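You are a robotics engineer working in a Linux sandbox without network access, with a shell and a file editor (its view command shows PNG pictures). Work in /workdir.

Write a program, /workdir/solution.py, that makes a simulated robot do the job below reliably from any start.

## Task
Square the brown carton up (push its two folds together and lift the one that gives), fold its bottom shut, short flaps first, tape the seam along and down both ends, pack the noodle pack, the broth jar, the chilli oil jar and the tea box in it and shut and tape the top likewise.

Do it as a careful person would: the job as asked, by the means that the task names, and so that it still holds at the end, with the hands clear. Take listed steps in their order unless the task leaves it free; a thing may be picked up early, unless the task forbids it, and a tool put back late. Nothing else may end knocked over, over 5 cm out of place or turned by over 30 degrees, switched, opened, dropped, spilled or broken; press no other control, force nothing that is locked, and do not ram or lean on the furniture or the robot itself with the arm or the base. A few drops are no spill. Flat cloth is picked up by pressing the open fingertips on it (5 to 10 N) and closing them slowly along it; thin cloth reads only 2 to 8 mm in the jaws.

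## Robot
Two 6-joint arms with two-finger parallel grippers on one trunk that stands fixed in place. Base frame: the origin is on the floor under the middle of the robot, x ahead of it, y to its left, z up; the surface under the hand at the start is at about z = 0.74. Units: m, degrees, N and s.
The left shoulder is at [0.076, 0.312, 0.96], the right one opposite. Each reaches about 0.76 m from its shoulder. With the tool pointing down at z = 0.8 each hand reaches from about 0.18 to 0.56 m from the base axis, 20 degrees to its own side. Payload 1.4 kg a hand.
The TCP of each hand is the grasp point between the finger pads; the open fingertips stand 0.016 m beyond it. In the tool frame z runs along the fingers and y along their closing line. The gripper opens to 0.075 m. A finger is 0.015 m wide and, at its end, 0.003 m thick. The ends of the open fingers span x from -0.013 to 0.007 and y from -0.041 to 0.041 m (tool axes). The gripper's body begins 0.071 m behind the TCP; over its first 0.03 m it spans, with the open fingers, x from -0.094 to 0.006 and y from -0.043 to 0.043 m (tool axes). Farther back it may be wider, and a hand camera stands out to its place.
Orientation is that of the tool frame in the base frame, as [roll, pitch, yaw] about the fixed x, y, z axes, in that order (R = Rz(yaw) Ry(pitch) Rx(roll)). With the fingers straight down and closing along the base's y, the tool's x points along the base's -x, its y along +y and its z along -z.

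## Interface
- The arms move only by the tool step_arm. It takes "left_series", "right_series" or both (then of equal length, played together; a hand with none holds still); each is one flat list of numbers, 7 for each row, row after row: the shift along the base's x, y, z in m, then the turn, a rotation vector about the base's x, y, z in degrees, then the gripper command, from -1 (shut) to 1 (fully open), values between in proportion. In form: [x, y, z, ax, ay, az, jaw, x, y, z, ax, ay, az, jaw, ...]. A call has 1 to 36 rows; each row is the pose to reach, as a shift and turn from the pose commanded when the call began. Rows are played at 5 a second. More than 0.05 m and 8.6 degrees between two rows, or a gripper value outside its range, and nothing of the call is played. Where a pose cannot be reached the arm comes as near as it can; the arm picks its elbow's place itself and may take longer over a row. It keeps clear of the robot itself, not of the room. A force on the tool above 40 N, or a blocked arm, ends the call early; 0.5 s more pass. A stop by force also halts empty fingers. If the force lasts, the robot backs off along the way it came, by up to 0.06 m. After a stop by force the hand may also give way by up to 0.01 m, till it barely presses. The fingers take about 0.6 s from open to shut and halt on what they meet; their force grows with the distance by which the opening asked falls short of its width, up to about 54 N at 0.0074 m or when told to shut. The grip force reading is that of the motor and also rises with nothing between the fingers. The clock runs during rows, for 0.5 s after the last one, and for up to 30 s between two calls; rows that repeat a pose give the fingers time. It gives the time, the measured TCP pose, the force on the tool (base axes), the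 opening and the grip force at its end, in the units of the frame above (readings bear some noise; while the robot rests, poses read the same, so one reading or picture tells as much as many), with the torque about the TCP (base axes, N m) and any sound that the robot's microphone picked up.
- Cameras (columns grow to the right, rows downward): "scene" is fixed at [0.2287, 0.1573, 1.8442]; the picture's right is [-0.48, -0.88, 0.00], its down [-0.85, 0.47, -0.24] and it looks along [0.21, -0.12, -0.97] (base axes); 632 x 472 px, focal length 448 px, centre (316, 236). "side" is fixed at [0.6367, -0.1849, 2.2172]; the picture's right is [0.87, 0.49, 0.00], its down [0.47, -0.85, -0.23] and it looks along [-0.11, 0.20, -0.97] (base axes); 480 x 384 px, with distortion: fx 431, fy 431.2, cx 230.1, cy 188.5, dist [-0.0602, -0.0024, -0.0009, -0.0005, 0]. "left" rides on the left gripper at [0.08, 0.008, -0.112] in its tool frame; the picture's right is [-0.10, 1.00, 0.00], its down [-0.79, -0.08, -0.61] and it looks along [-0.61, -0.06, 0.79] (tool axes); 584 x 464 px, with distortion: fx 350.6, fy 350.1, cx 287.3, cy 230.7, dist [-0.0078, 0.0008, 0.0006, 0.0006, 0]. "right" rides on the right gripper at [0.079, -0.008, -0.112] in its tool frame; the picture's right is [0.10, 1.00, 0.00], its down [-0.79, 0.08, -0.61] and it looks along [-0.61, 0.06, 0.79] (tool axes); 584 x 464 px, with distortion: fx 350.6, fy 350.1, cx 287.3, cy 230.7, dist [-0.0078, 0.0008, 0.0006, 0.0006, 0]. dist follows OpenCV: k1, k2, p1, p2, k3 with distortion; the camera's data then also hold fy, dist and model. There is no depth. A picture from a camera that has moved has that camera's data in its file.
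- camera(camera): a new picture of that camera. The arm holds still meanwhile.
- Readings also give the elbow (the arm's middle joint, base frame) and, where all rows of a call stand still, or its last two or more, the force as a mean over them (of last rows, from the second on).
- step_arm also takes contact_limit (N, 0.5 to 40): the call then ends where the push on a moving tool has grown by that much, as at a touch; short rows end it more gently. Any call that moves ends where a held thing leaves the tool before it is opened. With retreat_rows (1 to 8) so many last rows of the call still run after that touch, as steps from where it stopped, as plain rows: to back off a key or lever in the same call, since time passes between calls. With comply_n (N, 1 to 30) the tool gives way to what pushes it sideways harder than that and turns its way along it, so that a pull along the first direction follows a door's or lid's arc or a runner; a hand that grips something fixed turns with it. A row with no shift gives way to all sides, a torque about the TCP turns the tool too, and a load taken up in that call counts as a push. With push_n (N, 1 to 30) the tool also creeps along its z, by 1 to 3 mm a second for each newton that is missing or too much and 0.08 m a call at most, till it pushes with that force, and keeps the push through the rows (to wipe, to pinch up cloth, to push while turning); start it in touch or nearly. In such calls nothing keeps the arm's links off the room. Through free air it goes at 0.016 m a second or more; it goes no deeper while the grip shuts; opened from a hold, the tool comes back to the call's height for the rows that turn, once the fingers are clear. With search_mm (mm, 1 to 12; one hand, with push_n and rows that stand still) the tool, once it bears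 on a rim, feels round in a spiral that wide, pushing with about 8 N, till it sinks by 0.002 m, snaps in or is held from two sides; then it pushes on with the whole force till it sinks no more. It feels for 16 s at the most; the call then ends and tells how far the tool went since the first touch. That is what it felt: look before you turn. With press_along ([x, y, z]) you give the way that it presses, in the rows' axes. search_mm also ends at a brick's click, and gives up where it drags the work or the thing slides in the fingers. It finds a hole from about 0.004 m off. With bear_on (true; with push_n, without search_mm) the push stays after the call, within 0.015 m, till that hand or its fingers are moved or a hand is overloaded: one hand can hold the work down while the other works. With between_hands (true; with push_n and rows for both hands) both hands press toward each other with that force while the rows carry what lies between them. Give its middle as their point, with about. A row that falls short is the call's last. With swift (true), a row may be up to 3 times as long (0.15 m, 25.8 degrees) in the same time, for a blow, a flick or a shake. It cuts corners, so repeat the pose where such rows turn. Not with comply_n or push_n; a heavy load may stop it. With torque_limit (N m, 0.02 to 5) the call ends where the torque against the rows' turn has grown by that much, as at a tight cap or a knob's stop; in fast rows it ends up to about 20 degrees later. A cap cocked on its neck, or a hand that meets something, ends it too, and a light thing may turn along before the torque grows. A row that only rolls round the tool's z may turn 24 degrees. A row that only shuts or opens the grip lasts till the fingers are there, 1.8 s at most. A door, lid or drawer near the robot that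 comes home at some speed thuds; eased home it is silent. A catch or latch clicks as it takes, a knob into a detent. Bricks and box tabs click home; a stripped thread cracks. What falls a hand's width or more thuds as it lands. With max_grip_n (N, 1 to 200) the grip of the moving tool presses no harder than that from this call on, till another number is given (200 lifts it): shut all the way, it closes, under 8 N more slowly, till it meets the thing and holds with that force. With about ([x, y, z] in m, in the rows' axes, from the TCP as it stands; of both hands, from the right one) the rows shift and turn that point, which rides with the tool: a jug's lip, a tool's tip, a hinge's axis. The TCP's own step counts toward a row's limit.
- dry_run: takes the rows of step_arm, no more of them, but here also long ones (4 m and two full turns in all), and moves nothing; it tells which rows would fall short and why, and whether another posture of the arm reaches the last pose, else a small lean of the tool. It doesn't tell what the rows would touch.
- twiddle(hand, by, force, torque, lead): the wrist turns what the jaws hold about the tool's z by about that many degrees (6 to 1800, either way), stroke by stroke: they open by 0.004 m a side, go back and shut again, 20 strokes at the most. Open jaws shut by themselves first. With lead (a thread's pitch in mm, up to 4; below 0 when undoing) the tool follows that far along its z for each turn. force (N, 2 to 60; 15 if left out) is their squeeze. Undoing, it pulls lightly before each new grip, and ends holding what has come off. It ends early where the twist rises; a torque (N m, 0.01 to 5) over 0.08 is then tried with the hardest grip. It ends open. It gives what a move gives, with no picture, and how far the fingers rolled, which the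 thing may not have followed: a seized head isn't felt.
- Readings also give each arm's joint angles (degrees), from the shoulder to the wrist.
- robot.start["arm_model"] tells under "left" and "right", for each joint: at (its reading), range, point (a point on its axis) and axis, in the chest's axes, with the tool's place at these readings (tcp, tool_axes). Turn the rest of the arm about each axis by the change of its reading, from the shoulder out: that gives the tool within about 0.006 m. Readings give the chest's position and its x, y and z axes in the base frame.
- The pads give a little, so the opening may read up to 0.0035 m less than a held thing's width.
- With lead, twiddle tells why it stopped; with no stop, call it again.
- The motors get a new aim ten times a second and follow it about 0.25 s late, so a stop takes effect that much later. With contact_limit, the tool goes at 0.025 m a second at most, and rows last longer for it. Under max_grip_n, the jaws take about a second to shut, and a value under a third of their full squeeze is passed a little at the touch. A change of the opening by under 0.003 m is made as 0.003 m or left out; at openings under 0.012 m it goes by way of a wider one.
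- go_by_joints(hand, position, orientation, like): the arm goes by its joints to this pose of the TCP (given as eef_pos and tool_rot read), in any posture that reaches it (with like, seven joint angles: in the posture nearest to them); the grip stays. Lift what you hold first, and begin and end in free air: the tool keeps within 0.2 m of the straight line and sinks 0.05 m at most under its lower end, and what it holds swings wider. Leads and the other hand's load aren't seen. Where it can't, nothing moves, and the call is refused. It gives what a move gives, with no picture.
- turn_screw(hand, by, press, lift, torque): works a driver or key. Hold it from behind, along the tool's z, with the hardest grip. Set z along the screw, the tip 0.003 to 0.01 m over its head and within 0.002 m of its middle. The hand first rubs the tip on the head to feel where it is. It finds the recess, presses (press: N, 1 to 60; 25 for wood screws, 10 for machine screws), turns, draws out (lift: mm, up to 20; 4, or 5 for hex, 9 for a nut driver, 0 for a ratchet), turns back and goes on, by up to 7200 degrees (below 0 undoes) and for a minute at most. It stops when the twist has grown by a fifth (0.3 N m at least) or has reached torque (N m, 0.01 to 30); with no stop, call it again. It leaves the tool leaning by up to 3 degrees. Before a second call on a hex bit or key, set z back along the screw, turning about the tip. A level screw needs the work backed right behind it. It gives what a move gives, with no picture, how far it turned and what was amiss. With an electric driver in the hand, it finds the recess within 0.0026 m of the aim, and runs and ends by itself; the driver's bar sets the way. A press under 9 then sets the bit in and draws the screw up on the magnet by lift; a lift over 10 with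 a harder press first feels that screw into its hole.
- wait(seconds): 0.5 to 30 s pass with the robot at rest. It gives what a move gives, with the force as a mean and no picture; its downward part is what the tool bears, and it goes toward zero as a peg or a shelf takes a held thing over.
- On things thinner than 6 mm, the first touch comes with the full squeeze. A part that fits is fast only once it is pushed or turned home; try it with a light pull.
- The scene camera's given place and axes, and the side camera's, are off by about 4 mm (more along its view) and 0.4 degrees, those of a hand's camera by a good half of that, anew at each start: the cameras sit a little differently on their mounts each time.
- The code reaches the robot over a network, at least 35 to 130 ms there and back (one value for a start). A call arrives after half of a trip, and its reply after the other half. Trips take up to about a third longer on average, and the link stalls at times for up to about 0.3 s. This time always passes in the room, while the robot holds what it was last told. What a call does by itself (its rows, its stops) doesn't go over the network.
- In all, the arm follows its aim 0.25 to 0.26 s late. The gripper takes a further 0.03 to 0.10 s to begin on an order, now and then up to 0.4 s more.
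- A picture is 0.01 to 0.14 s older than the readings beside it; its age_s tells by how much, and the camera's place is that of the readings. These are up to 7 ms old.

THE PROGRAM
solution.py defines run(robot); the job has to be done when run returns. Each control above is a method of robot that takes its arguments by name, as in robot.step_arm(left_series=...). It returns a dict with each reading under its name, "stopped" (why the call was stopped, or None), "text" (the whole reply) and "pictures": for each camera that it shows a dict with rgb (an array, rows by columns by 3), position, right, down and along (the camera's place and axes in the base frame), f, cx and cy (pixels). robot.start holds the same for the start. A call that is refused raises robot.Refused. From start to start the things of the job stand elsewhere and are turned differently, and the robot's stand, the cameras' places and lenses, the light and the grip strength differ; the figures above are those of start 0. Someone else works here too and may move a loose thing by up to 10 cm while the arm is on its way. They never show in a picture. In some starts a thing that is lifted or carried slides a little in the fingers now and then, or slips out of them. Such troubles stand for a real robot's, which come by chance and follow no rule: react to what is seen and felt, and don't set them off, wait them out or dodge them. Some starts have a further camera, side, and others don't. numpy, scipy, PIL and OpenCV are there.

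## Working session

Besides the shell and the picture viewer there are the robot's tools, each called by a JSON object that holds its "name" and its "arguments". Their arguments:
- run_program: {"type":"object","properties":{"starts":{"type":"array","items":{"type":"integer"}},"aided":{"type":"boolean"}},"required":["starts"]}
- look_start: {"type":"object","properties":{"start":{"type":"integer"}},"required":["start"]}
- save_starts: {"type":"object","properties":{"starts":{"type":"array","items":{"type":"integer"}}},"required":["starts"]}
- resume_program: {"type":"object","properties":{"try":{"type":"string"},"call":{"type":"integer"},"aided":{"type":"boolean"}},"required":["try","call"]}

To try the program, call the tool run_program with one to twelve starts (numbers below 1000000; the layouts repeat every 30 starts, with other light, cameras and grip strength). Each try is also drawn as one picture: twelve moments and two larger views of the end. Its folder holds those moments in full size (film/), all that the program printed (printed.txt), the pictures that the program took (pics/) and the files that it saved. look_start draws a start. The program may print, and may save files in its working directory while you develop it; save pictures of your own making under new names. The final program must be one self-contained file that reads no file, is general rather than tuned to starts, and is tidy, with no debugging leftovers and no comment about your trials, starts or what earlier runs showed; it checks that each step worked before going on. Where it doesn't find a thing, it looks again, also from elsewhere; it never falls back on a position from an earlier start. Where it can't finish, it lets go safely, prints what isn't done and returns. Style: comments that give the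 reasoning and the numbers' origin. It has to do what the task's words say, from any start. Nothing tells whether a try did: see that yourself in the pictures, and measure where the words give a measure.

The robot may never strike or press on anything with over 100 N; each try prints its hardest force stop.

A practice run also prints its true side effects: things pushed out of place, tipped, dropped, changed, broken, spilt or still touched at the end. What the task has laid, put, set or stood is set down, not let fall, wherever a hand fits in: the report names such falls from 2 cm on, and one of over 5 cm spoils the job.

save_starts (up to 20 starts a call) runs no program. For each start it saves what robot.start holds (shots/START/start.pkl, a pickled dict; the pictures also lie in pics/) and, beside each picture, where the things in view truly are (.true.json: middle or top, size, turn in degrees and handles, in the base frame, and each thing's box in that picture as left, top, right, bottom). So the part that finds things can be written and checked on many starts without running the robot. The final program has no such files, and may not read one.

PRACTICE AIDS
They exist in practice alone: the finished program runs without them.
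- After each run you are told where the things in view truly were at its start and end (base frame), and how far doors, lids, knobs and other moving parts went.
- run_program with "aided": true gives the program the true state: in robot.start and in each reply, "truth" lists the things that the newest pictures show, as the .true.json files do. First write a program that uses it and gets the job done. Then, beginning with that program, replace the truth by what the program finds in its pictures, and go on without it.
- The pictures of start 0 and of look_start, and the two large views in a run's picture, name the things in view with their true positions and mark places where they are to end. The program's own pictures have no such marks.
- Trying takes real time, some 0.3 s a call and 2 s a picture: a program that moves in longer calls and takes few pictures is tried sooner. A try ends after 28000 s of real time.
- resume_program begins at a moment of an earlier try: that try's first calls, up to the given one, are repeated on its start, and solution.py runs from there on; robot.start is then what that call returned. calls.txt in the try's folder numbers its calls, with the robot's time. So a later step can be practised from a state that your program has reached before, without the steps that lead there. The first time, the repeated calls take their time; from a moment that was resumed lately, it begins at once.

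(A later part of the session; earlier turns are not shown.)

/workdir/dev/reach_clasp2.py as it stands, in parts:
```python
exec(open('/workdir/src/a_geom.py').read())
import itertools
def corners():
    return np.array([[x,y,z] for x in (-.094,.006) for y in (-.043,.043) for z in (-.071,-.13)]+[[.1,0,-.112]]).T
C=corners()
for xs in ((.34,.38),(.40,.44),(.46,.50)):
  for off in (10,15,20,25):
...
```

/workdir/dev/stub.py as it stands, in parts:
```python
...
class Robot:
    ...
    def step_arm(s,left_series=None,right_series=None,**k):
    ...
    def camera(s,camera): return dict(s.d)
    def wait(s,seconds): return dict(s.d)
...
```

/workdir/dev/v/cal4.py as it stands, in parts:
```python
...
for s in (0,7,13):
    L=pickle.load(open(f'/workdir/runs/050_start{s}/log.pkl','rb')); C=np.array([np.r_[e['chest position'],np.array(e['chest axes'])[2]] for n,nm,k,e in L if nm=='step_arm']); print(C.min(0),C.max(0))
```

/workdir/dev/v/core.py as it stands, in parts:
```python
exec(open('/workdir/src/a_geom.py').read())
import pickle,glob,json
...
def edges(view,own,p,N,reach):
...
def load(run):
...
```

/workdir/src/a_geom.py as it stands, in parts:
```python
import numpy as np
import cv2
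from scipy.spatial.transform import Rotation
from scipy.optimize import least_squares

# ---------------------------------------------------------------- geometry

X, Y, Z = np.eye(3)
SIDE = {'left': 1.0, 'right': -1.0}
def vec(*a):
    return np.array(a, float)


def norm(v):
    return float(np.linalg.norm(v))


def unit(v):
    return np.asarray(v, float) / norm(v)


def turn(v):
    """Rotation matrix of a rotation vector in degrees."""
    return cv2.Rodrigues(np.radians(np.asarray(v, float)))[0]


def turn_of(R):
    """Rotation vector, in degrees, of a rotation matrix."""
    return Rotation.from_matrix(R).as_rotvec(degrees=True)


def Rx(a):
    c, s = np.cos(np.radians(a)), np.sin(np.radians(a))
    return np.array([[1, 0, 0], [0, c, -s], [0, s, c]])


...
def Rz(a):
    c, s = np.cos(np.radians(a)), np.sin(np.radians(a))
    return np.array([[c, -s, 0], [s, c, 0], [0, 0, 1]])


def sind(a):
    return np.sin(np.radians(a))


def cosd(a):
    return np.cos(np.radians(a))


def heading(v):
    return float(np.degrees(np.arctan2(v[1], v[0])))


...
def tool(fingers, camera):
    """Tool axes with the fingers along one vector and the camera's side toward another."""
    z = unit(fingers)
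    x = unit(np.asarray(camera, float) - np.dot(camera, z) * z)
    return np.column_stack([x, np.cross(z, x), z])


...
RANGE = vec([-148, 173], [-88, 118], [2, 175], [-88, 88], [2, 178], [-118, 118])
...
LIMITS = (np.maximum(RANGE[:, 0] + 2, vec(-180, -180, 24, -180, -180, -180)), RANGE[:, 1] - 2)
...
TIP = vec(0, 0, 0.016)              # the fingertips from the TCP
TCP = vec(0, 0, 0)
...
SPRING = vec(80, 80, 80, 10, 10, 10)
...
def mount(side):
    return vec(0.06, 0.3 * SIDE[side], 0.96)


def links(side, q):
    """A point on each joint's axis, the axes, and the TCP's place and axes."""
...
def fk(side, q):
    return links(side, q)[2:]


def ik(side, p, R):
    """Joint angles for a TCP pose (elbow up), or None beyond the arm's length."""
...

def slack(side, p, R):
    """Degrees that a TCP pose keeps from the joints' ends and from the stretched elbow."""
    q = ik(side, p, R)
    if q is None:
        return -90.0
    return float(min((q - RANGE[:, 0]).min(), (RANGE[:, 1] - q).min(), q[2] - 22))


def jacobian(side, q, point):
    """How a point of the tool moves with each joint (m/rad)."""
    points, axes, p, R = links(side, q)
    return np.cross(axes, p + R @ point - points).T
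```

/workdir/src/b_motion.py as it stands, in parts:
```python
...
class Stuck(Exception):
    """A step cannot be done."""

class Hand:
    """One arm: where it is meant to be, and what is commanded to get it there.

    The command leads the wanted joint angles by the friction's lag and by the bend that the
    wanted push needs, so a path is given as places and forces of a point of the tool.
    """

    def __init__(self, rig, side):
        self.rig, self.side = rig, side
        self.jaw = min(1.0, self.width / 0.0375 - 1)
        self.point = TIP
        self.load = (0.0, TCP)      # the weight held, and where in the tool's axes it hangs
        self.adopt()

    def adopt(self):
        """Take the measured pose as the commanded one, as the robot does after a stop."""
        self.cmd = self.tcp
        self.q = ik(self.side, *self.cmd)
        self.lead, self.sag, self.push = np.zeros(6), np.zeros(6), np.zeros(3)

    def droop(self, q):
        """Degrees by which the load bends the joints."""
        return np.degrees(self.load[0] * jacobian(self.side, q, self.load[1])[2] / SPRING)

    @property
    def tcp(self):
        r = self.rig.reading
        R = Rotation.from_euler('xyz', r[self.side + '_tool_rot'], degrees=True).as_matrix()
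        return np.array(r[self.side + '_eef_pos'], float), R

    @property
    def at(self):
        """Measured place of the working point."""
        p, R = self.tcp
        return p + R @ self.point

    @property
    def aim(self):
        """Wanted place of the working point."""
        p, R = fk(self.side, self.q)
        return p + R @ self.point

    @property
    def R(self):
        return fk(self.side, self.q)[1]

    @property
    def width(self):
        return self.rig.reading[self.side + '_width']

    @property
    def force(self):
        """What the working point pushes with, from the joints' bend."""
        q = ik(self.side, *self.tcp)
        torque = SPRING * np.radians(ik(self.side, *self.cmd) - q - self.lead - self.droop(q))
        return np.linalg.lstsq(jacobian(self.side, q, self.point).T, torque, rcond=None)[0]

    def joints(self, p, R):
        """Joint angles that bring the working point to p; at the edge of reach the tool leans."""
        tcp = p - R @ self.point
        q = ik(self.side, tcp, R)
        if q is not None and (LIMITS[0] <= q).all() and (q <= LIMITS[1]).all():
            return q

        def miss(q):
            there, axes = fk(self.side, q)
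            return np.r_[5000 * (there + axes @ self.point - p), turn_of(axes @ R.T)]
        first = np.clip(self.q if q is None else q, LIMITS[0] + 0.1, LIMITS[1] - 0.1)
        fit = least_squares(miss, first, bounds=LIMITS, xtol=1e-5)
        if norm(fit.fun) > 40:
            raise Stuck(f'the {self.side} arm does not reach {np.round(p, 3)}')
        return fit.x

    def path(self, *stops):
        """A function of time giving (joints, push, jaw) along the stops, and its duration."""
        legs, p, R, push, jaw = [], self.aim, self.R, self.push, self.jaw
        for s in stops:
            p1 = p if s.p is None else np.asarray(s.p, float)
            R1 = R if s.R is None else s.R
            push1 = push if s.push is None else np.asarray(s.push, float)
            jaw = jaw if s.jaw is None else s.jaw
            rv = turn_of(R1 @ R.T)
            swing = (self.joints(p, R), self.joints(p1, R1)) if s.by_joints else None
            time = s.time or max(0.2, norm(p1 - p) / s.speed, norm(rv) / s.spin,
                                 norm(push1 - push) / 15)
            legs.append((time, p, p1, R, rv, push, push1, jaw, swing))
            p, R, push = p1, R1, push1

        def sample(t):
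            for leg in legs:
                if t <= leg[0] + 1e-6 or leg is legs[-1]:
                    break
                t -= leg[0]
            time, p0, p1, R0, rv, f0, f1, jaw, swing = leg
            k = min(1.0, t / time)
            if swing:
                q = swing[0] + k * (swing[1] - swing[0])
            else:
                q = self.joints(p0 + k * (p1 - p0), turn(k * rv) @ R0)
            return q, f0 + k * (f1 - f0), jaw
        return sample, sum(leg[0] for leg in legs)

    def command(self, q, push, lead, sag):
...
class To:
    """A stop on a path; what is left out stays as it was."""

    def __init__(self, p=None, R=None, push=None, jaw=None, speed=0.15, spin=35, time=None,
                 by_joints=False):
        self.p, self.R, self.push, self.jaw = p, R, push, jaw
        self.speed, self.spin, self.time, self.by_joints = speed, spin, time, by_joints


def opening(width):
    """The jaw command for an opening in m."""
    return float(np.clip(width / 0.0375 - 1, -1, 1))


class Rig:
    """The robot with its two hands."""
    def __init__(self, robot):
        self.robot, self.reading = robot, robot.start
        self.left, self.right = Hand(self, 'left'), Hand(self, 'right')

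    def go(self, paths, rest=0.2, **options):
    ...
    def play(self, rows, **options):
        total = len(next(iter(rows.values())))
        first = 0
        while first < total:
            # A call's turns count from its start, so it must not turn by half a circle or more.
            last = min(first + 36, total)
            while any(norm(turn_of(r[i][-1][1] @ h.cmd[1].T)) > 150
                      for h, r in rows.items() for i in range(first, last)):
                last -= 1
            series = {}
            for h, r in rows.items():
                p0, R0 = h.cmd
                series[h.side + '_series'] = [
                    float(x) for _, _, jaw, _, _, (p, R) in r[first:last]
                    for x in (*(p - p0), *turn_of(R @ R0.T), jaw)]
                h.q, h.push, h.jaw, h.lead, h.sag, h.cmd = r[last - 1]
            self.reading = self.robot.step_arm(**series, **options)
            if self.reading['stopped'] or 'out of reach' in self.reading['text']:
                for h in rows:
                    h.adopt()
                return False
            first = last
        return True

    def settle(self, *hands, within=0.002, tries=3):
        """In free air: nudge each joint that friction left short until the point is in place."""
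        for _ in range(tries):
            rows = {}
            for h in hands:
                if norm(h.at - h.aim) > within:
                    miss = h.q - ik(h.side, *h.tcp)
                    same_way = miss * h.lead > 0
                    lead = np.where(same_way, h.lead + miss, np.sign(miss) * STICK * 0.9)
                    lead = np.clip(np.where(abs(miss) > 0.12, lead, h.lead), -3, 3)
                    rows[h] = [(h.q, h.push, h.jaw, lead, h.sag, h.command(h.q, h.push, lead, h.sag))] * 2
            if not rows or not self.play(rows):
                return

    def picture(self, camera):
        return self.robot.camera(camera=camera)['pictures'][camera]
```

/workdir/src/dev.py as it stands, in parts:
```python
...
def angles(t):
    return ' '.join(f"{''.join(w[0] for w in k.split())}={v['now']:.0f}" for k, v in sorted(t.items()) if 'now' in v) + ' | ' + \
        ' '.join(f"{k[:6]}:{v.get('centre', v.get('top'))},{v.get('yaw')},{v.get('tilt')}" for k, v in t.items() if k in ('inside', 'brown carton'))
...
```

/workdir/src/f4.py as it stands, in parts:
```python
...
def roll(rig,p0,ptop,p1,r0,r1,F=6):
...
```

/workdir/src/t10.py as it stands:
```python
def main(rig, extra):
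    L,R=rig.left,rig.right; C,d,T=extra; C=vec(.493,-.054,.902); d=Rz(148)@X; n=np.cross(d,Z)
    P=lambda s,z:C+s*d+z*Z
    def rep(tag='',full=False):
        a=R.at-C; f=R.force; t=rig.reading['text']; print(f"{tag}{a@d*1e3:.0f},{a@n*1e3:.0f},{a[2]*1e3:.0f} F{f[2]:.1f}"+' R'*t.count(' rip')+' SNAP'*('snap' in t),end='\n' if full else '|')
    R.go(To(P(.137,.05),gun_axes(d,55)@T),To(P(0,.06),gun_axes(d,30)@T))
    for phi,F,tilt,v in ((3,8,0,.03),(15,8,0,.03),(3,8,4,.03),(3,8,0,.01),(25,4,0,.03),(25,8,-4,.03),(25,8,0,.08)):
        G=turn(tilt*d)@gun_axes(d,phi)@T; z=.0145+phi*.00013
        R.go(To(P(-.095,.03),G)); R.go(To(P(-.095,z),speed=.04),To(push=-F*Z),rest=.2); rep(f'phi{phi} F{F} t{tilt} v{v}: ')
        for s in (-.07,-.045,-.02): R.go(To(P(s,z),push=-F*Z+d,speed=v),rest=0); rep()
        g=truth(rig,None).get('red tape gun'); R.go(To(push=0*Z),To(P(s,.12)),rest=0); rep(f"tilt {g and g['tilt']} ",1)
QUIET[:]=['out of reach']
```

```bash
cd /workdir && cat dev/v/cal2.py | head -12; cat dev/v/grip.py; ls runs/050_start0 runs/050_start0/pics | head -50; cat dev/z.py dev/m.py
```

```text
exec(open('/workdir/dev/v/core.py').read())
import sys
D=pickle.load(open('/workdir/dev/v/cal1.pkl','rb'))
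def grav(side,q):
    P,A,p,R=links(side,q); hand=p+R@vec(-.04,0,-.11); ms=[(1.4,(P[1]+P[2])/2,1),(1.0,(P[2]+P[3])/2,2),(.45,(P[3]+P[4])/2,3),(.4,P[4],4),(.7,hand,5)]
    return np.array([sum(np.cross(c-P[j],-9.81*m*Z)@A[j] for m,c,k in ms if k>=j) for j in range(6)])
def fit(s,use,verbose=0):
    c,yaw,rec=D[s]; V=[]
    for r in rec:
        v=View.__new__(View); v.__dict__.update(r)
        if v.name in SIDE: v.tau=grav(v.name,v.q); V.append(v)
    base=carton().reshape(-1,3)
exec(open('/workdir/dev/v/core.py').read())
# rectified side views of the gripper from scene cameras, in tool coordinates
out={0:[],1:[]}
for s in range(30):
    d=pickle.load(open(f'/workdir/shots/{s}/start.pkl','rb')); p=d['pictures']['scene']; v=View(p['rgb'],p,'scene',d)
    for n in SIDE:
        T=np.array(d[n+'_eef_pos']); R=Rotation.from_euler('xyz',d[n+'_tool_rot'],degrees=True).as_matrix(); e=R.T@(v.eye-T); u=v.px(T-.06*R[:,2])
        if (u>60).all() and u[0]<v.W-60 and u[1]<v.H-60:
            for k in (0,1): out[k].append((abs(unit(e)[k]),s,n,v,T,R,np.sign(e[k])))
ims=[]
for k in (1,0):
    for sc,s,n,v,T,R,sg in sorted(out[k],key=lambda a:-a[0])[:2]:
        a,z=np.meshgrid(np.arange(-.15,.13,.0008),np.arange(-.24,.04,.0008)); P=np.stack([a,a*0+sg*.04,z] if k else [a*0,a,z],-1)
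        uv=v.px(T+P@R.T).astype(np.float32); im=cv2.remap((255*(v.rgb[:,:,::-1]/255.)**.55).astype(np.uint8),uv[...,0],uv[...,1],cv2.INTER_CUBIC)
        for g in np.arange(-.1,.11,.05): cv2.line(im,(int((g+.15)/.0008),340),(int((g+.15)/.0008),350),(0,255,0))
        for g in np.arange(-.2,.01,.05): cv2.line(im,(0,int((g+.24)/.0008)),(10,int((g+.24)/.0008)),(0,255,0))
        print(k,round(sc,2),s,n); ims.append(im[:350,:350])
cv2.imwrite('/workdir/dev/img/a.png',np.hstack(ims))
runs/050_start0:
c0001_scene.jpg
c0003_scene.jpg
c0005_left.jpg
c0007_left.jpg
c0009_left.jpg
c0011_left.jpg
c0013_left.jpg
c0015_left.jpg
c0018_left.jpg
c0020_left.jpg
c0022_left.jpg
c0024_left.jpg
c0026_left.jpg
c0028_left.jpg
c0031_right.jpg
c0033_right.jpg
c0035_right.jpg
c0037_right.jpg
c0039_right.jpg
c0042_right.jpg
c0044_right.jpg
c0046_right.jpg
c0048_right.jpg
c0050_right.jpg
c0052_right.jpg
calls.txt
film
film.png
log.pkl
pics
printed.txt
solution.py
truth.pkl

runs/050_start0/pics:
000_left.json
000_left.png
000_right.json
000_right.png
000_scene.json
000_scene.png
000_side.json
000_side.png
001_scene.json
001_scene.png
003_scene.json
003_scene.png
006_left.json
006_left.png
#!/usr/bin/env python3
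# z.py cols scale  file:x0,y0,x1,y1 ...
import sys,cv2,numpy as np,os
c=int(sys.argv[1]); sc=float(sys.argv[2]); ims=[]
for a in sys.argv[3:]:
    f,b=a.split(':'); x0,y0,x1,y1=map(int,b.split(','))
    im=cv2.imread(f)[y0:y1,x0:x1]; im=(255*(im/255.)**0.7).astype(np.uint8)
    im=cv2.resize(im,None,fx=sc,fy=sc,interpolation=cv2.INTER_CUBIC)
    cv2.putText(im,os.path.basename(f)[:-4],(4,16),0,0.55,(0,255,0),1); ims.append(im)
H=max(i.shape[0] for i in ims);W=max(i.shape[1] for i in ims)
ims=[np.pad(i,((0,H-i.shape[0]),(0,W-i.shape[1]),(0,0))) for i in ims]
while len(ims)%c: ims.append(ims[0]*0)
cv2.imwrite('/workdir/dev/img/m.png',np.vstack([np.hstack(ims[i:i+c]) for i in range(0,len(ims),c)]))
#!/usr/bin/env python3
# montage: m.py cols scale files...
import sys,cv2,numpy as np,os
c=int(sys.argv[1]); sc=float(sys.argv[2]); ims=[]
for f in sys.argv[3:]:
    im=cv2.imread(f); 
    W,H=int(632*sc),int(472*sc)
    k=min(W/im.shape[1],H/im.shape[0])
    im=cv2.resize(im,None,fx=k,fy=k,interpolation=cv2.INTER_CUBIC if k>1 else cv2.INTER_AREA)
    o=np.zeros((H,W,3),np.uint8); o[:im.shape[0],:im.shape[1]]=im[:H,:W]
    cv2.putText(o,os.path.basename(f)[:-4],(4,16),0,0.55,(0,255,0),1); ims.append(o)
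while len(ims)%c: ims.append(ims[0]*0)
cv2.imwrite('/workdir/dev/img/m.png',np.vstack([np.hstack(ims[i:i+c]) for i in range(0,len(ims),c)]))
```

View /workdir/dev/img/m.png

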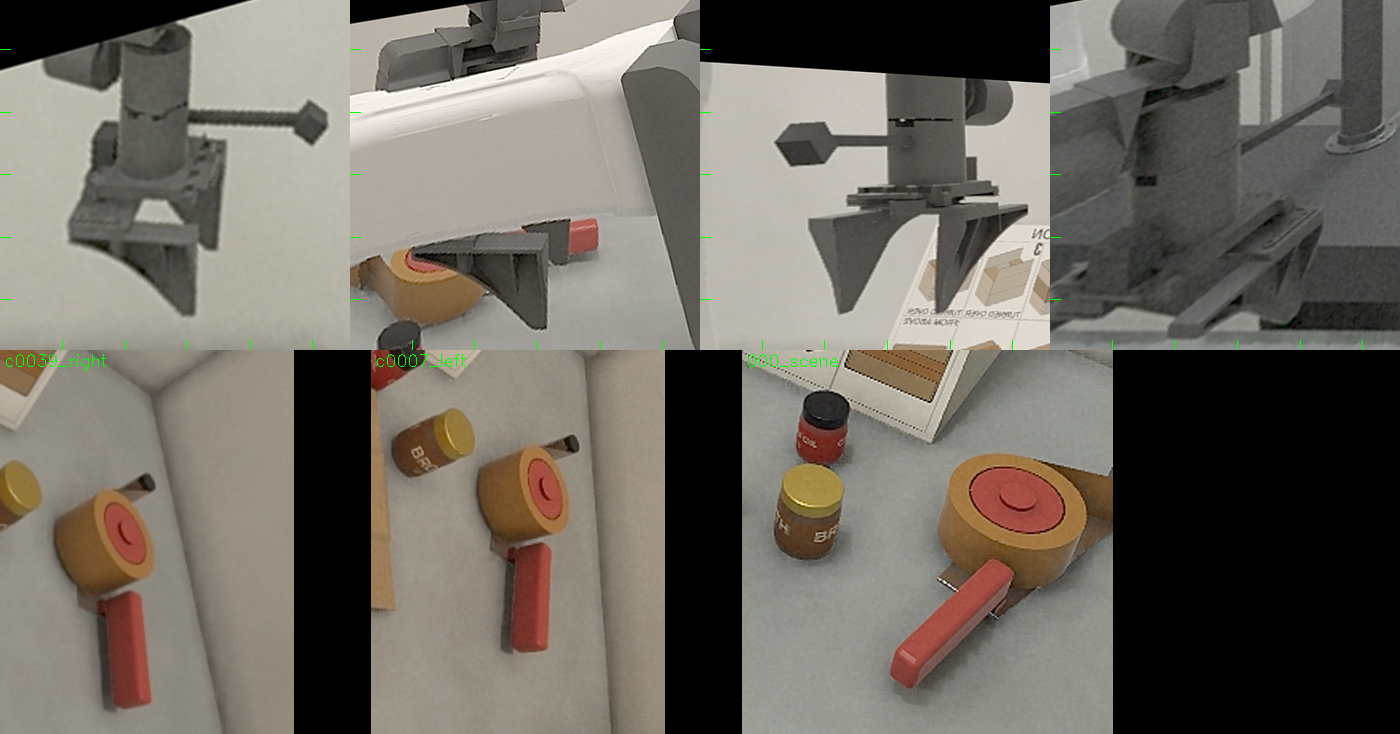

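```bash
cd /workdir && mkdir -p old && cp src/a_geom.py src/b_motion.py src/dev.py old/ && mv src/e[1-5].py src/f[1-5].py src/r*.py src/t*.py src/x*.py src/c1.py src/kin.py src/lib0.py old/ && python3 - <<'E'
s=open('src/a_geom.py').read()
s=s.replace("""from scipy.spatial.transform import Rotation
from scipy.optimize import least_squares
""","""from scipy.optimize import least_squares
from scipy.spatial import ConvexHull
from scipy.spatial.distance import cdist
from scipy.spatial.transform import Rotation
""").replace("import numpy as np\nimport cv2\n","import itertools\n\nimport cv2\nimport numpy as np\n")
s=s.replace("""def turn(v):""","""def cross(a, b):
    return np.array([a[1] * b[2] - a[2] * b[1], a[2] * b[0] - a[0] * b[2], a[0] * b[1] - a[1] * b[0]])


def level(p, z=0.0):
    \"\"\"The point above or below p at height z.\"\"\"
    return vec(p[0], p[1], z)


def turn(v):""")
s=s.replace("np.column_stack([x, np.cross(z, x), z])","np.column_stack([x, cross(z, x), z])")
a=s.index("def slack("); b=s.index("def jacobian(")
s=s[:a]+'''def slack(q):
    """Degrees that joint angles keep from the joints' ends and from the stretched elbow."""
    if q is None:
        return -90.0
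    return float(min((q - RANGE[:, 0]).min(), (RANGE[:, 1] - q).min(), q[2] - 22))


'''+s[b:]
s+='''# How far an arm may be off its readings (one standard deviation): the joints' zeros (degrees),
# the shoulder's place (mm) and tilt, the camera's place (mm) and tilt, and the wrist's flex.
ARM_SPREAD = vec(0.7, 0.7, 0.7, 3, 3, 3, 10, 4, 4, 0.5, 0.5, 0.5, 3, 3, 3, 0.3, 0.3, 0.3, 0.7)
FLEX = 0.7                          # degrees for each N m on a wrist joint that no encoder sees
HAND_WEIGHT = (7.0, vec(-0.04, 0, -0.11))


def joint_error(side, q, error, load):
    """True joint angles less the read ones."""
    points, axes, p, R = links(side, q)
    lever = sum(weight * (p + R @ where - points[3:]) for weight, where in (HAND_WEIGHT, load))
    torque = lever[:, 0] * axes[3:, 1] - lever[:, 1] * axes[3:, 0]
    return error[:6] + np.concatenate([(0, 0, 0), (FLEX + error[18]) * torque])


def true_pose(side, q, error, load):
    """Where the TCP really is at read joint angles."""
    p, R = fk(side, q + joint_error(side, q, error, load))
    tilt = turn(error[9:12])
    return mount(side) + error[6:9] / 1000 + tilt @ (p - mount(side)), tilt @ R


'''
open('src/a_geom.py','w').write(s)

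s=open('src/b_motion.py').read()
a=s.index('class Hand:'); b=s.index("    def path(self")
s=s[:a]+'''class Hand:
    """One arm: where it is meant to be, and what is commanded to get it there.

    Joint angles are kept as the robot reads them, places as they truly are. The command leads
    the wanted angles by the friction's lag and by the bend that the wanted push needs, so a path
    is given as places and forces of a working point of the tool.
    """

    def __init__(self, rig, side):
        self.rig, self.side, self.sign = rig, side, SIDE[side]
        self.error = np.zeros(len(ARM_SPREAD))
        self.jaw = opening(self.width)
        self.point = TIP
        self.load = (0.0, TCP)      # the weight held, and where in the tool's axes it hangs
        self.held = None
        self.adopt()

    def adopt(self):
        """Take the measured pose as the commanded one, as the robot does after a stop."""
        self.cmd, self.q = self.read, self.measured
        self.lead, self.sag, self.push = np.zeros(6), np.zeros(6), np.zeros(3)

    def droop(self, q):
        """Degrees by which the load bends the joints."""
        return np.degrees(self.load[0] * jacobian(self.side, q, self.load[1])[2] / SPRING)

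    def pose(self, q):
        return true_pose(self.side, q, self.error, self.load)

    def solve(self, p, R):
        """Read joint angles that truly bring the TCP to a pose, or None."""
        back = turn(-self.error[9:12])
        base = mount(self.side)
        q = ik(self.side, base + back @ (p - base - self.error[6:9] / 1000), back @ R)
        return None if q is None else q - joint_error(self.side, q - self.error[:6], self.error, self.load)

    @property
    def read(self):
        r = self.rig.reading
        R = Rotation.from_euler('xyz', r[self.side + '_tool_rot'], degrees=True).as_matrix()
        return np.array(r[self.side + '_eef_pos'], float), R

    @property
    def measured(self):
        """Joint angles from the pose's reading, which is finer than their own."""
        q = ik(self.side, *self.read)
        return np.delete(self.rig.reading[self.side + '_joint angles'], 2) if q is None else q

    @property
    def tcp(self):
        return self.pose(self.measured)

    @property
    def at(self):
        """Measured place of the working point."""
        p, R = self.tcp
        return p + R @ self.point

    @property
    def aim(self):
        """Wanted place of the working point."""
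        p, R = self.pose(self.q)
        return p + R @ self.point

    @property
    def R(self):
        return self.pose(self.q)[1]

    @property
    def width(self):
        return self.rig.reading[self.side + '_width']

    @property
    def force(self):
        """What the working point pushes with, from the joints' bend."""
        q = self.measured
        torque = SPRING * np.radians(ik(self.side, *self.cmd) - q - self.lead - self.droop(q))
        return np.linalg.lstsq(jacobian(self.side, q, self.point).T, torque, rcond=None)[0]

    def joints(self, p, R):
        """Joint angles that bring the working point to p; at the edge of reach the tool leans."""
        q = self.solve(p - R @ self.point, R)
        if q is not None and (LIMITS[0] <= q).all() and (q <= LIMITS[1]).all():
            return q

        def miss(q):
            there, axes = self.pose(q)
            return np.r_[5000 * (there + axes @ self.point - p), turn_of(axes @ R.T)]
        first = np.clip(self.q if q is None else q, LIMITS[0] + 0.1, LIMITS[1] - 0.1)
        fit = least_squares(miss, first, bounds=LIMITS, xtol=1e-5)
        if norm(fit.fun) > 40:
            raise Stuck(f'the {self.side} arm does not reach {np.round(p, 3)}')
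        return fit.x

'''+s[b:]
s=s.replace('''        legs, p, R, push, jaw = [], self.aim, self.R, self.push, self.jaw
        for s in stops:
            p1 = p if s.p is None else np.asarray(s.p, float)
            R1 = R if s.R is None else s.R
''','''        legs, q, p, R, push, jaw = [], self.q, self.aim, self.R, self.push, self.jaw
        for s in stops:
            if s.q is None:
                p1, R1 = p if s.p is None else s.p, R if s.R is None else s.R
                swing = None
            else:
                p1, R1 = self.pose(s.q)
                p1 = p1 + R1 @ self.point
                swing = (self.joints(p, R) if q is None else q, s.q)
''').replace('''            swing = (self.joints(p, R), self.joints(p1, R1)) if s.by_joints else None
''','').replace("            p, R, push = p1, R1, push1\n","            q, p, R, push = s.q, p1, R1, push1\n")
s=s.replace('''    """A stop on a path; what is left out stays as it was."""

    def __init__(self, p=None, R=None, push=None, jaw=None, speed=0.15, spin=35, time=None,
                 by_joints=False):
        self.p, self.R, self.push, self.jaw = p, R, push, jaw
        self.speed, self.spin, self.time, self.by_joints = speed, spin, time, by_joints
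''','''    """A stop on a path: a pose, or joint angles to swing to; what is left out stays as it was."""

    def __init__(self, p=None, R=None, push=None, jaw=None, speed=0.15, spin=35, time=None, q=None):
        self.p, self.R, self.push, self.jaw, self.q = p, R, push, jaw, q
        self.speed, self.spin, self.time = speed, spin, time
''')
s=s.replace("miss = h.q - ik(h.side, *h.tcp)","miss = h.q - h.measured")
s=s.replace('''        self.left, self.right = Hand(self, 'left'), Hand(self, 'right')
''','''        self.hands = self.left, self.right = Hand(self, 'left'), Hand(self, 'right')
        self.heard = ''             # the replies to the last path, which name its sounds
''').replace('''        first = 0
        while''','''        first, self.heard = 0, ''
        while''').replace('''            self.reading = self.robot.step_arm(**series, **options)
''','''            self.reading = self.robot.step_arm(**series, **options)
            self.heard += self.reading['text']
''')
s=s[:s.index("    def picture(")]+'''    def wait(self, seconds):
        self.reading = self.robot.wait(seconds=seconds)


'''
open('src/b_motion.py','w').write(s)
E
cat > src/c_shapes.py <<'E'
# ---------------------------------------------------------------- shapes

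TABLE = 0.74
CORNERS = np.array(list(itertools.product((-0.5, 0.5), repeat=3)))


def slab(centre, a, b, c):
    """The corners of a box with edges a, b and c."""
    return centre + CORNERS @ np.array([a, b, c])


def block(x, y, z):
    """The corners of a box between pairs of coordinates."""
    return np.array(list(itertools.product(x, y, z)), float)


def drum(x, y, z, diameter):
    """The corners of an upright 16-sided prism between a pair of heights."""
    r = diameter / 2 * 1.013        # gives the polygon the circle's area
    return np.array([[x + r * cosd(a), y + r * sind(a), h] for a in np.arange(16) * 22.5 for h in z])


def placed(parts, p, R):
    return [p + part @ R.T for part in parts]


def dots(parts, step):
    """Points all over convex parts, about a step apart, for clearances."""
    found = {}
    for part in parts:
        pairs = np.array(list(itertools.combinations(part, 2)))
        count = int(np.linalg.norm(pairs[:, 1] - pairs[:, 0], axis=1).max() / step) + 2
        for t in np.linspace(0, 1, count)[1:-1]:
            for p in pairs[:, 0] + t * (pairs[:, 1] - pairs[:, 0]):
                found.setdefault(tuple(np.round(p / step)), p)
    return np.vstack([*parts, *found.values()])


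def gripper(width):
    """The hand's convex parts in the tool's axes: the fingers' four, its body, motor and camera.

    Tips and body are as the robot's description gives them; the fingers' taper, the motor and
    the camera's stalk are as the pictures show them.
    """
    parts = []
    for s in (-1, 1):
        def cut(z, back, thick):
            return block((back, 0.007), (s * width / 2, s * (width / 2 + thick)), (z,))
        middle = cut(-0.022, -0.045, 0.015)
        parts += [np.vstack([cut(0.016, -0.013, 0.003), middle]),
                  np.vstack([middle, cut(-0.055, -0.094, 0.034), cut(-0.068, -0.094, 0.034)])]
    return parts + [block((-0.094, 0.006), (-0.043, 0.043), (-0.09, -0.071)),
                    block((-0.074, -0.014), (-0.03, 0.03), (-0.19, -0.09)),
                    block((-0.02, 0.08), (-0.012, 0.012), (-0.134, -0.118)),
                    block((0.07, 0.108), (-0.022, 0.022), (-0.14, -0.104))]


def limbs(side, q):
    """Balls (centres and radii) that cover the arm from the shoulder to the wrist."""
    points, axes, _, R = links(side, q)
    _, shoulder, elbow, wrist, centre, _ = points
    fore = unit(wrist - elbow)
    rise = elbow + 0.06 * fore + 0.045 * cross(fore, axes[2])       # the forearm is cranked
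    chain = [(shoulder, elbow, 6, 0.05), (elbow, rise, 2, 0.05), (rise, wrist, 7, 0.04),
             (wrist, centre, 2, 0.045), (centre - 0.04 * axes[4], centre + 0.04 * axes[4], 3, 0.04)]
    centres = np.vstack([np.linspace(a, b, n) for a, b, n, _ in chain])
    return centres, np.concatenate([np.full(n, r) for _, _, n, r in chain])


# ---------------------------------------------------------------- the things

# Colours against the grey table, as log(red/green), log(green/blue) and log brightness.
COLOUR = dict(table=(0, 0, -0.15), card=(0.24, 0.32, -0.3), cream=(0.12, 0.16, 0.2),
              gold=(0.2, 0.85, -0.2), brown=(0.45, 0.55, -0.9), red=(1.0, 0.1, -0.8),
              black=(0, 0, -1.5), green=(-0.38, 0.3, -0.9), orange=(0.43, 0.62, -0.3))


class Thing:
    """A rigid thing of convex parts. Its state is its place on the table (mm) and its heading."""

    def __init__(self, name, shape, size, period, weight):
        self.name, self.size, self.period, self.weight = name, vec(*size), period, weight
        self.shape = [part for part, _ in shape]        # about the middle of the thing
        self.colours = [colour for _, colour in shape]
        self.rest = np.eye(3)                           # which side is up
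        self.state = None
        self.spread = vec(40, 40, 20)                   # what a fit may change of the state
        self.grip = None                                # its pose in the hand that holds it

    @property
    def height(self):
        return abs(self.rest[2]) @ self.size

    def pose(self, state=None):
        x, y, yaw = (self.state if state is None else state)[:3]
        return vec(x / 1000, y / 1000, TABLE + self.height / 2), Rz(yaw) @ self.rest

    def parts(self, state=None):
        return placed(self.shape, *self.pose(state))

    @property
    def centre(self):
        return self.pose()[0]

    @property
    def yaw(self):
        return self.state[2]

    def put(self, p, yaw):
        self.state = np.r_[1000 * p[:2], yaw, self.state[3:] if self.state is not None else []]


def packet(name, size, colour, period, weight):
    return Thing(name, [(CORNERS * size, colour)], size, period, weight)


def jar(name, diameter, height, glass, lid, weight):
    neck = height / 2 - 0.014
    shape = [(drum(0, 0, (-height / 2, neck), diameter), glass),
             (drum(0, 0, (neck, height / 2), diameter * 0.93), lid)]
    return Thing(name, shape, (diameter, diameter, height), 0, weight)


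def tape_gun():
    """The gun as it lies on its side plate: x toward its nose, the roller on the -y side."""
    shape = [(drum(0.038, 0.009, (-0.024, 0.024), 0.107), 'orange'),
             (drum(0.038, 0.009, (0.024, 0.026), 0.075), 'red'),
             (block((-0.153, -0.033), (-0.0284, -0.0064), (-0.018, 0.018)), 'red'),
             (drum(0.141, -0.05, (-0.026, 0.026), 0.022), None),
             (block((0.07, 0.145), (-0.055, 0.0), (-0.029, 0.024)), None),
             (block((-0.055, 0.145), (-0.05, 0.03), (-0.029, -0.026)), None)]
    return Thing('tape gun', shape, (0.307, 0.125, 0.058), 360, 4.3)


LONG, SHORT, FLAP, CARD = 0.22, 0.14, 0.07, 0.004
HINGE = (0.0455, 0.0415)            # of a long and a short flap, from the middle of the walls
HALF = (0.072, 0.112)               # of a long and a short wall, from the middle of the carton
SHEAR, BOTTOM, TOP = 3, 4, 8        # where the carton's state has its walls' angle and its flaps
# The tube's axis points from its bottom to its top; lying, that is its frame's y.
POSTURE = {'lying': np.eye(3), 'bottom up': Rx(-90), 'upright': Rx(90)}


class Carton(Thing):
    """Four walls with a flap at each end, going round long, short, long, short.

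    After place and heading its state holds the angle between the walls (0 is flat, 90 square)
    and the flaps' angles (0 is in line with the wall, 90 shut). Its place is the tube's middle.
    """

    def __init__(self):
        super().__init__('carton', [], (LONG, SHORT, 0), 360, 0.8)
        self.colours = ['card'] * 12
        self.posture = 'lying'
        self.state = np.r_[450, 0, -90, 2, np.zeros(8)]
        self.spread = np.r_[40, 40, 20, np.zeros(9)]

    def local(self, state):
        up = vec(cosd(state[SHEAR]), 0, sind(state[SHEAR]))
        inward = vec(-up[2], 0, up[0])
        walls = [(-SHORT / 2 * up - CARD / 2 * Z, X, Z), (LONG / 2 * X - CARD / 2 * inward, up, inward),
                 (SHORT / 2 * up + CARD / 2 * Z, X, -Z), (-LONG / 2 * X + CARD / 2 * inward, up, -inward)]
        parts = []
        for i, (middle, along, inside) in enumerate(walls):
            length, hinge = (LONG, SHORT)[i % 2], HINGE[i % 2]
            parts.append(slab(middle, length * along, 2 * hinge * Y, CARD * inside))
            for end, angle in ((-Y, state[BOTTOM + i]), (Y, state[TOP + i])):
                out = end * cosd(angle) + inside * sind(angle)
                parts.append(slab(middle + hinge * end + FLAP / 2 * out, (length - 0.006) * along,
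                                  FLAP * out, CARD * cross(along, out)))
        return np.array(parts)

    def pose(self, state=None):
        state = self.state if state is None else state
        R = Rz(state[2]) @ POSTURE[self.posture]
        return vec(state[0] / 1000, state[1] / 1000, TABLE - (self.local(state) @ R[2]).min()), R

    def parts(self, state=None):
        state = self.state if state is None else state
        parts = self.local(state) @ (Rz(state[2]) @ POSTURE[self.posture]).T
        return list(parts + vec(state[0] / 1000, state[1] / 1000, TABLE - parts[..., 2].min()))

    @property
    def height(self):
        return 2 * (self.centre[2] - TABLE)


E
cat > src/d_vision.py <<'E'
# ---------------------------------------------------------------- seeing

FIXED_SPREAD = vec(5, 5, 8, 0.4, 0.4, 0.4)      # a fixed camera's error, in mm and degrees
NAMES = list(COLOUR)


def frame_of(picture):
    axes = np.column_stack([picture['right'], picture['down'], picture['along']])
    u, _, v = np.linalg.svd(axes)
    return np.array(picture['position'], float), u @ v


class Camera:
    """A camera with its lens, its colour cast and the error of its given place."""

    def __init__(self, name, picture, hand):
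        self.name, self.hand, self.white = name, hand, None
        self.size = picture['rgb'].shape[1::-1]
        self.focal = vec(picture['f'], picture.get('fy', picture['f']))
        self.middle = vec(picture['cx'], picture['cy'])
        self.dist = picture.get('dist', np.zeros(5))
        self.place, self.axes = frame_of(picture)
        if hand:
            p, R = hand.read
            self.place, self.axes = R.T @ (self.place - p), R.T @ self.axes
        self.error = hand.error if hand else np.zeros(6)
        self.spread = ARM_SPREAD if hand else FIXED_SPREAD

    def pose(self, q, error=None):
        """The camera's true place and axes; q are the joint angles of the arm that it rides on."""
        error = self.error if error is None else error
        if not self.hand:
            return self.place + error[:3] / 1000, turn(error[3:]) @ self.axes
        p, R = true_pose(self.hand.side, q, error, self.hand.load)
        return p + R @ (self.place + error[12:15] / 1000), R @ turn(error[15:18]) @ self.axes

    def joints(self, picture):
        """The joint angles at which a hand camera's picture was taken."""
        place, axes = frame_of(picture)
        R = axes @ self.axes.T
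        return ik(self.hand.side, place - R @ self.place, R)


class View:
    """What a camera sees from where it is, or would see: without a picture it has no colours."""

    def __init__(self, camera, arms, q=None):
        self.camera, self.colour, self.shift = camera, None, np.zeros(2)
        self.q = camera.hand.measured if camera.hand and q is None else q
        self.eye, self.axes = camera.pose(self.q)
        self.robot = np.zeros(camera.size[::-1], np.uint8)
        for hand in arms:
            own = hand is camera.hand
            q = self.q if own else hand.measured
            p, R = hand.pose(q)
            parts = gripper(hand.width)[:6 if own else None]
            if hand.held:
                parts += placed(hand.held.shape, *hand.held.grip)
            # An arm not yet calibrated is up to 2 cm from where it is thought to be.
            margin = 0.002 if own else 0.006 if hand.error.any() else 0.02
            self.paint(self.robot, placed(parts, p, R), margin)
            for centre, radius in zip(*limbs(hand.side, q + hand.error[:6])):
                depth = (centre - self.eye) @ self.axes[:, 2]
                if depth > max(0.06, 0.55 * norm(centre - self.eye)):
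                    size = camera.focal[0] * (radius + margin) * norm(centre - self.eye) / depth ** 2
                    cv2.circle(self.robot, tuple(self.pixels(centre).astype(int).tolist()), int(size), 1, -1)
        self.hidden = self.robot

    def pixels(self, points, pose=None):
        eye, axes = pose or (self.eye, self.axes)
        d = (points - eye) @ axes
        depth = np.maximum(d[..., 2], 0.02)
        x, y = d[..., 0] / depth, d[..., 1] / depth
        k1, k2, p1, p2, k3 = self.camera.dist
        r = np.minimum(x * x + y * y, 2)
        gain = 1 + r * (k1 + r * (k2 + r * k3))
        bent = np.stack([x * gain + 2 * p1 * x * y + p2 * (r + 2 * x * x),
                         y * gain + p1 * (r + 2 * y * y) + 2 * p2 * x * y], -1)
        return np.clip(bent * self.camera.focal + self.camera.middle + self.shift, -9999, 9999)

    def inside(self, pixels, border=0):
        return ((pixels >= border) & (pixels <= np.array(self.camera.size) - 1 - border)).all(-1)

    def scale(self, point):
        """Pixels for each m at a point."""
        return self.camera.focal[0] / max(0.05, (point - self.eye) @ self.axes[:, 2])

    def paint(self, mask, parts, margin):
        for part in parts:
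            part = part[(part - self.eye) @ self.axes[:, 2] > 0.03]
            if len(part) > 2:
                hull = cv2.convexHull(self.pixels(part).astype(np.int32))
                cv2.fillConvexPoly(mask, hull, 1)
                cv2.polylines(mask, [hull], True, 1, max(1, int(2 * margin * self.scale(part.mean(0)))))

    def hide(self, parts):
        """Leave out, besides the robot, where other things are: they hide or mimic an outline."""
        self.hidden = self.robot.copy()
        self.paint(self.hidden, parts, 0.004)

    def develop(self, rgb):
        """Turn the picture into colours against the table, and name each pixel's colour."""
        logs = np.log(cv2.GaussianBlur(rgb.astype(np.float32), (0, 0), 0.7) + 2)
        colour = np.dstack([logs[..., 0] - logs[..., 1], logs[..., 1] - logs[..., 2], logs.mean(2)])
        white = self.camera.white
        if white is None:
            at = self.pixels(block(np.linspace(0.26, 0.7, 60), np.linspace(-0.5, 0.5, 130), (TABLE,)))
            columns, rows = at[self.inside(at)].astype(int).T
            table = colour[rows, columns][self.hidden[rows, columns] == 0]
            if len(table) < 300:
                table = colour.reshape(-1, 3)
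            else:
                # The table is the bluer part of what is there, for card is brown.
                table = table[table[:, 0] + table[:, 1] <= np.percentile(table[:, 0] + table[:, 1], 30) + 0.12]
                self.camera.white = np.median(table, 0)
            white = np.median(table, 0)
        self.colour = (colour - white).astype(np.float32)
        # Shade changes brightness far more than hue, so brightness counts a third.
        gaps = [(((self.colour - COLOUR[n]) * (1, 1, 0.3)) ** 2).sum(2) for n in NAMES]
        self.names = np.argmin(gaps, 0).astype(np.uint8)
        return self

    def outline(self, thing, state=None):
        """Points of the thing's outline in view, as (corner, corner, share between, normal, part)."""
        parts = thing.parts(state)
        filled = np.zeros(2 * np.array(self.robot.shape), np.uint8)
        rows, first, step = [], 0, max(2.5, 0.005 * self.scale(parts[0].mean(0)))
        for k, part in enumerate(parts):
            at = self.pixels(part)
            hull = cv2.convexHull(at.astype(np.float32), returnPoints=False)[:, 0]
            cv2.fillConvexPoly(filled, np.round(at[hull] * 32 + 8).astype(np.int32), 1, shift=4)
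            left = step / 2
            for i, j in zip(hull, np.roll(hull, -1)) if thing.colours[k] else ():
                d = at[j] - at[i]
                length = min(norm(d), 1000) + 1e-9
                rows += [(first + i, first + j, t / length, d[1] / length, -d[0] / length, k)
                         for t in np.arange(left, length, step)]
                left = (left - length) % step
            first += len(part)
        rows = np.array(rows).reshape(-1, 6)
        at = self.pixels(self.points(rows, np.vstack(parts)))
        outer = np.ones(len(rows), bool)
        for distance in (1.2, 4):
            near = np.clip(np.round((at + distance * rows[:, 3:5]) * 2 + 0.5).astype(int), 0,
                           np.array(filled.shape[::-1]) - 1)
            outer &= filled[near[:, 1], near[:, 0]] == 0
        inside = self.inside(at, 5)
        total = (outer | ~inside).sum()
        rows, at = rows[outer & inside], at[outer & inside]
        free = self.hidden[at[:, 1].astype(int), at[:, 0].astype(int)] == 0
        return rows[free], at[free], free.sum() / max(total, 1)

    @staticmethod
    def points(rows, corners):
        share = rows[:, 2:3]
        return corners[rows[:, 0].astype(int)] * (1 - share) + corners[rows[:, 1].astype(int)] * share

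    def match(self, thing, state, reach):
        """Outline points with the edges, where the thing's colour ends, within reach (m) of them."""
        rows, at, _ = self.outline(thing, state)
        if not len(rows):
            return rows, at, 0
        reach = int(np.clip(reach * self.scale(thing.pose(state)[0]), 3, 40))
        along = np.arange(-reach - 4, reach + 4.1, 0.5)
        line = (at[:, None] + along[None, :, None] * rows[:, None, 3:5]).astype(np.float32)
        colour = cv2.remap(self.colour, line[..., 0], line[..., 1], cv2.INTER_LINEAR,
                           borderMode=cv2.BORDER_REPLICATE)
        hidden = np.cumsum(cv2.remap(self.hidden, line[..., 0], line[..., 1], cv2.INTER_NEAREST,
                                     borderValue=1), 1)
        hue = np.array([COLOUR[thing.colours[int(k)]][:2] for k in rows[:, 5]])[:, None]
        strength = (hue ** 2).sum(2)
        own = np.where(strength > 0, (colour[..., :2] * hue).sum(2) / np.maximum(strength, 1e-6),
                       -0.5 - 1.2 * colour[..., 2])         # black has no hue, only darkness
        total = np.cumsum(np.clip(own, 0, 1), 1)
        k = np.arange(8, len(along) - 8)
        inner, outer = (total[:, k - 2] - total[:, k - 8]) / 6, (total[:, k + 8] - total[:, k + 2]) / 6
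        sharpness = (2 * total[:, k] - total[:, k - 4] - total[:, k + 4]) / 4
        edge = (inner - outer > 0.4) & (outer < 0.35) & (hidden[:, k + 8] == hidden[:, k - 8])
        best = np.where(edge, sharpness - 0.3 * abs(along[k]) / reach, -9).argmax(1)
        n = np.arange(len(rows))
        # The mean over the step tells where it is, to a fraction of a pixel.
        mean = (total[n, k[best] + 4] - total[n, k[best] - 4]) / 8
        share = np.clip((mean - outer[n, best]) / np.maximum((inner - outer)[n, best], 0.1), 0, 1)
        found = at + (along[k[best]] + 0.25 + 4 * (share - 0.5))[:, None] * rows[:, 3:5]
        clear = hidden[:, len(along) // 2 + 8] == hidden[:, len(along) // 2 - 8]
        return rows[edge[n, best]], found[edge[n, best]], clear.sum()

    def misses(self, match, corners, pose=None):
        """Pixels from matched outline points to their edges."""
        rows, found, _ = match
        return ((self.pixels(self.points(rows, corners), pose) - found) * rows[:, 3:5]).sum(1)


CELL = 0.004
GRID = np.stack(np.meshgrid(np.arange(0.1, 0.92, CELL), np.arange(-0.74, 0.74, CELL), indexing='ij'), -1)


def stencils(view, thing, state, height):
    """The thing as a view sees it, cast on a level plane: a mask for each colour, and a rim."""
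    parts, centre = thing.parts(state), state[:2] / 1000
    cast = [(view.eye + (p - view.eye) * ((height - view.eye[2]) / np.minimum(p[:, 2:] - view.eye[2], -0.02)))
            for p in parts]
    cast = [(c[:, :2] - centre) / CELL for c in cast]
    half = min(int(max(abs(c).max() for c in cast)) + 6, 110)
    painted = np.zeros((2 * half + 1,) * 2, np.uint8)
    for k in np.argsort([p[:, 2].max() for p in parts]):
        hull = cv2.convexHull(np.round((cast[k][:, ::-1] + half) * 16).astype(np.int32))
        colour = thing.colours[k]
        cv2.fillConvexPoly(painted, hull, NAMES.index(colour) if colour else 99, shift=4)
    whole = (painted > 0).astype(np.uint8)
    rim = cv2.dilate(whole, np.ones((9, 9))) - cv2.dilate(whole, np.ones((3, 3)))
    return {int(n): (painted == n).astype(np.float32) for n in np.unique(painted) if 0 < n < 99}, rim


def search(thing, views, state, within, yaws):
    """The state near a given one in which the thing's colours match best, and how well (up to 1).

    Each view is laid on the level plane through the thing's middle, where a shift of the thing is
    a shift of its image. Its colours count for it inside its outline and against it around it.
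    """
    height = thing.pose(state)[0][2]
    near = np.linalg.norm(GRID - state[:2] / 1000, axis=2) <= within
    i, j = (np.flatnonzero(near.any(axis)) for axis in (1, 0))
    window = np.s_[max(i[0] - 60, 0):i[-1] + 60, max(j[0] - 60, 0):j[-1] + 60]
    grid, maps = GRID[window], []
    for view in views:
        at = view.pixels(np.dstack([grid, np.full(grid.shape[:2], height)])).astype(np.float32)
        names, hidden = (cv2.remap(m, at[..., 0], at[..., 1], cv2.INTER_NEAREST, borderValue=1)
                         for m in (view.names, view.hidden))
        maps.append((names, (hidden == 0).astype(np.float32)))

    def summed(image, mask):
        return cv2.filter2D(image.astype(np.float32), -1, mask.astype(np.float32), borderType=cv2.BORDER_CONSTANT)
    best = (-1.0, state)
    for yaw in yaws:
        trial = np.r_[state[:2], yaw, state[3:]]
        score, seen = 0, 0
        for view, (names, free) in zip(views, maps):
            masks, rim = stencils(view, thing, trial, height)
            area = sum(m.sum() for m in masks.values())
            for n, mask in masks.items():
                worth = np.where(names == n, 1, np.where(names == 0, -1, 0.3 * np.isin(names, list(masks))))
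                score = score + summed(worth * free, mask) / area
            score = score - summed(np.isin(names, list(masks)) * free, rim) / rim.sum()
            seen = seen + summed(free, sum(masks.values())) / area
        score = np.where(near[window], score / np.maximum(seen, 0.8), -1)
        k = np.unravel_index(score.argmax(), score.shape)
        if score[k] > best[0]:
            best = (float(score[k]), np.r_[1000 * grid[k], trial[2:]])
    return best


class Fit:
    """A thing's state fitted to the edges in some views, and how far to trust it."""

    def __init__(self, thing, views, state, spread, reaches=(0.016, 0.008, 0.004, 0.003)):
        free = np.flatnonzero(spread)
        # What calibration leaves shifts a whole picture: 2 pixels on a hand, half of one if fixed.
        drift = np.repeat([2.0 if v.camera.hand else 0.5 for v in views], 2)
        x = np.zeros(len(free) + len(drift))

        def changed(x):
            new = state.copy()
            new[free] += x[:len(free)] * spread[free]
            return new

        def misses(x):
            corners = np.vstack(thing.parts(changed(x)))
            shifts = (x[len(free):] * drift).reshape(-1, 2)
            return np.concatenate([v.misses(m, corners) + m[0][:, 3:5] @ s
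                                   for v, m, s in zip(views, matches, shifts)])
        for reach in reaches:
            matches = [v.match(thing, changed(x), reach) for v in views]
            noise = np.concatenate([np.full(len(m[0]), max(0.7, reach * v.scale(thing.pose(state)[0]) / 5))
                                    for v, m in zip(views, matches)])
            x, covariance = robust_fit(lambda x: misses(x) / noise, x)
        self.state = changed(x)
        self.doubt = np.zeros(len(state))
        self.doubt[free] = np.sqrt(np.diag(covariance))[:len(free)] * spread[free]
        self.count = int((abs(misses(x)) < 2 * noise).sum())
        self.support = self.count / max(1, sum(m[2] for m in matches))


def robust_fit(misses, x, rounds=4):
    """Least squares with x held toward 0; both are in units of their spread. Outliers fade out."""
    for _ in range(rounds):
        r = misses(x)
        J = np.column_stack([(misses(x + 1e-3 * step) - r) / 1e-3 for step in np.eye(len(x))])
        # Neighbouring outline points err alike, so four of them count as one.
        weight = 0.25 / (1 + r ** 2)
        covariance = np.linalg.inv(J.T @ (weight[:, None] * J) + np.eye(len(x)))
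        x = x - covariance @ (J.T @ (weight * r) + x)
    return x, covariance


E
cat > dev/lib.py <<'E'
import glob,pickle,json,sys,time
for _f in sorted(glob.glob('/workdir/src/[a-z]_*.py')): exec(compile(open(_f).read(),_f,'exec'))
np.set_printoptions(precision=3, suppress=True, linewidth=200)
class Fake:
    def __init__(s,start): s.start=start
def shot(s):
    d=pickle.load(open(f'/workdir/shots/{s}/start.pkl','rb')); T={}
    for f in glob.glob(f'/workdir/shots/{s}/pics/*.true.json'):
        for t in json.load(open(f))['things']: T[t['name']]=t
    return d,T
def draw(v,rgb,things=(),k=1,reach=.004):
    im=cv2.resize((255*(rgb[:,:,::-1]/255.)**.7).astype(np.uint8),None,fx=k,fy=k,interpolation=cv2.INTER_CUBIC); h=cv2.resize(v.hidden,None,fx=k,fy=k,interpolation=0)>0; im[h]=im[h]*.7+(70,0,0)
    for t in things:
        for p in v.outline(t)[1]: cv2.circle(im,tuple(np.round((p+.5)*k-.5).astype(int).tolist()),1,(0,255,0),-1)
        for p in v.match(t,t.state,reach)[1]: im[int((p[1]+.5)*k),int((p[0]+.5)*k)]=(0,0,255)
    return im
def sheet(ims,c,name='m'):
    H=max(i.shape[0] for i in ims);W=max(i.shape[1] for i in ims)
    ims=[np.pad(i,((0,H-i.shape[0]),(0,W-i.shape[1]),(0,0))) for i in ims]
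    while len(ims)%c: ims.append(ims[0]*0)
    cv2.imwrite(f'/workdir/dev/img/{name}.png',np.vstack([np.hstack(ims[i:i+c]) for i in range(0,len(ims),c)]))
E
cat > dev/t1.py <<'E'
exec(open('/workdir/dev/lib.py').read())
PAL=np.array([(128,128,128),(60,110,160),(200,255,255),(0,220,255),(20,40,90),(0,0,255),(0,0,0),(0,160,0),(0,140,255)],np.uint8)
ims=[]
for s,n in ((2,'scene'),(12,'scene'),(4,'left'),(10,'right')):
    d,T=shot(s); rig=Rig(Fake(d)); c=Camera(n,d['pictures'][n],getattr(rig,n,None)); v=View(c,rig.hands).develop(d['pictures'][n]['rgb'])
    ims+=[cv2.resize(i,(474,354),interpolation=cv2.INTER_AREA) for i in (draw(v,d['pictures'][n]['rgb']),PAL[v.names])]
sheet(ims,4)
E
python3 dev/t1.py
```

```text
(no output)
```

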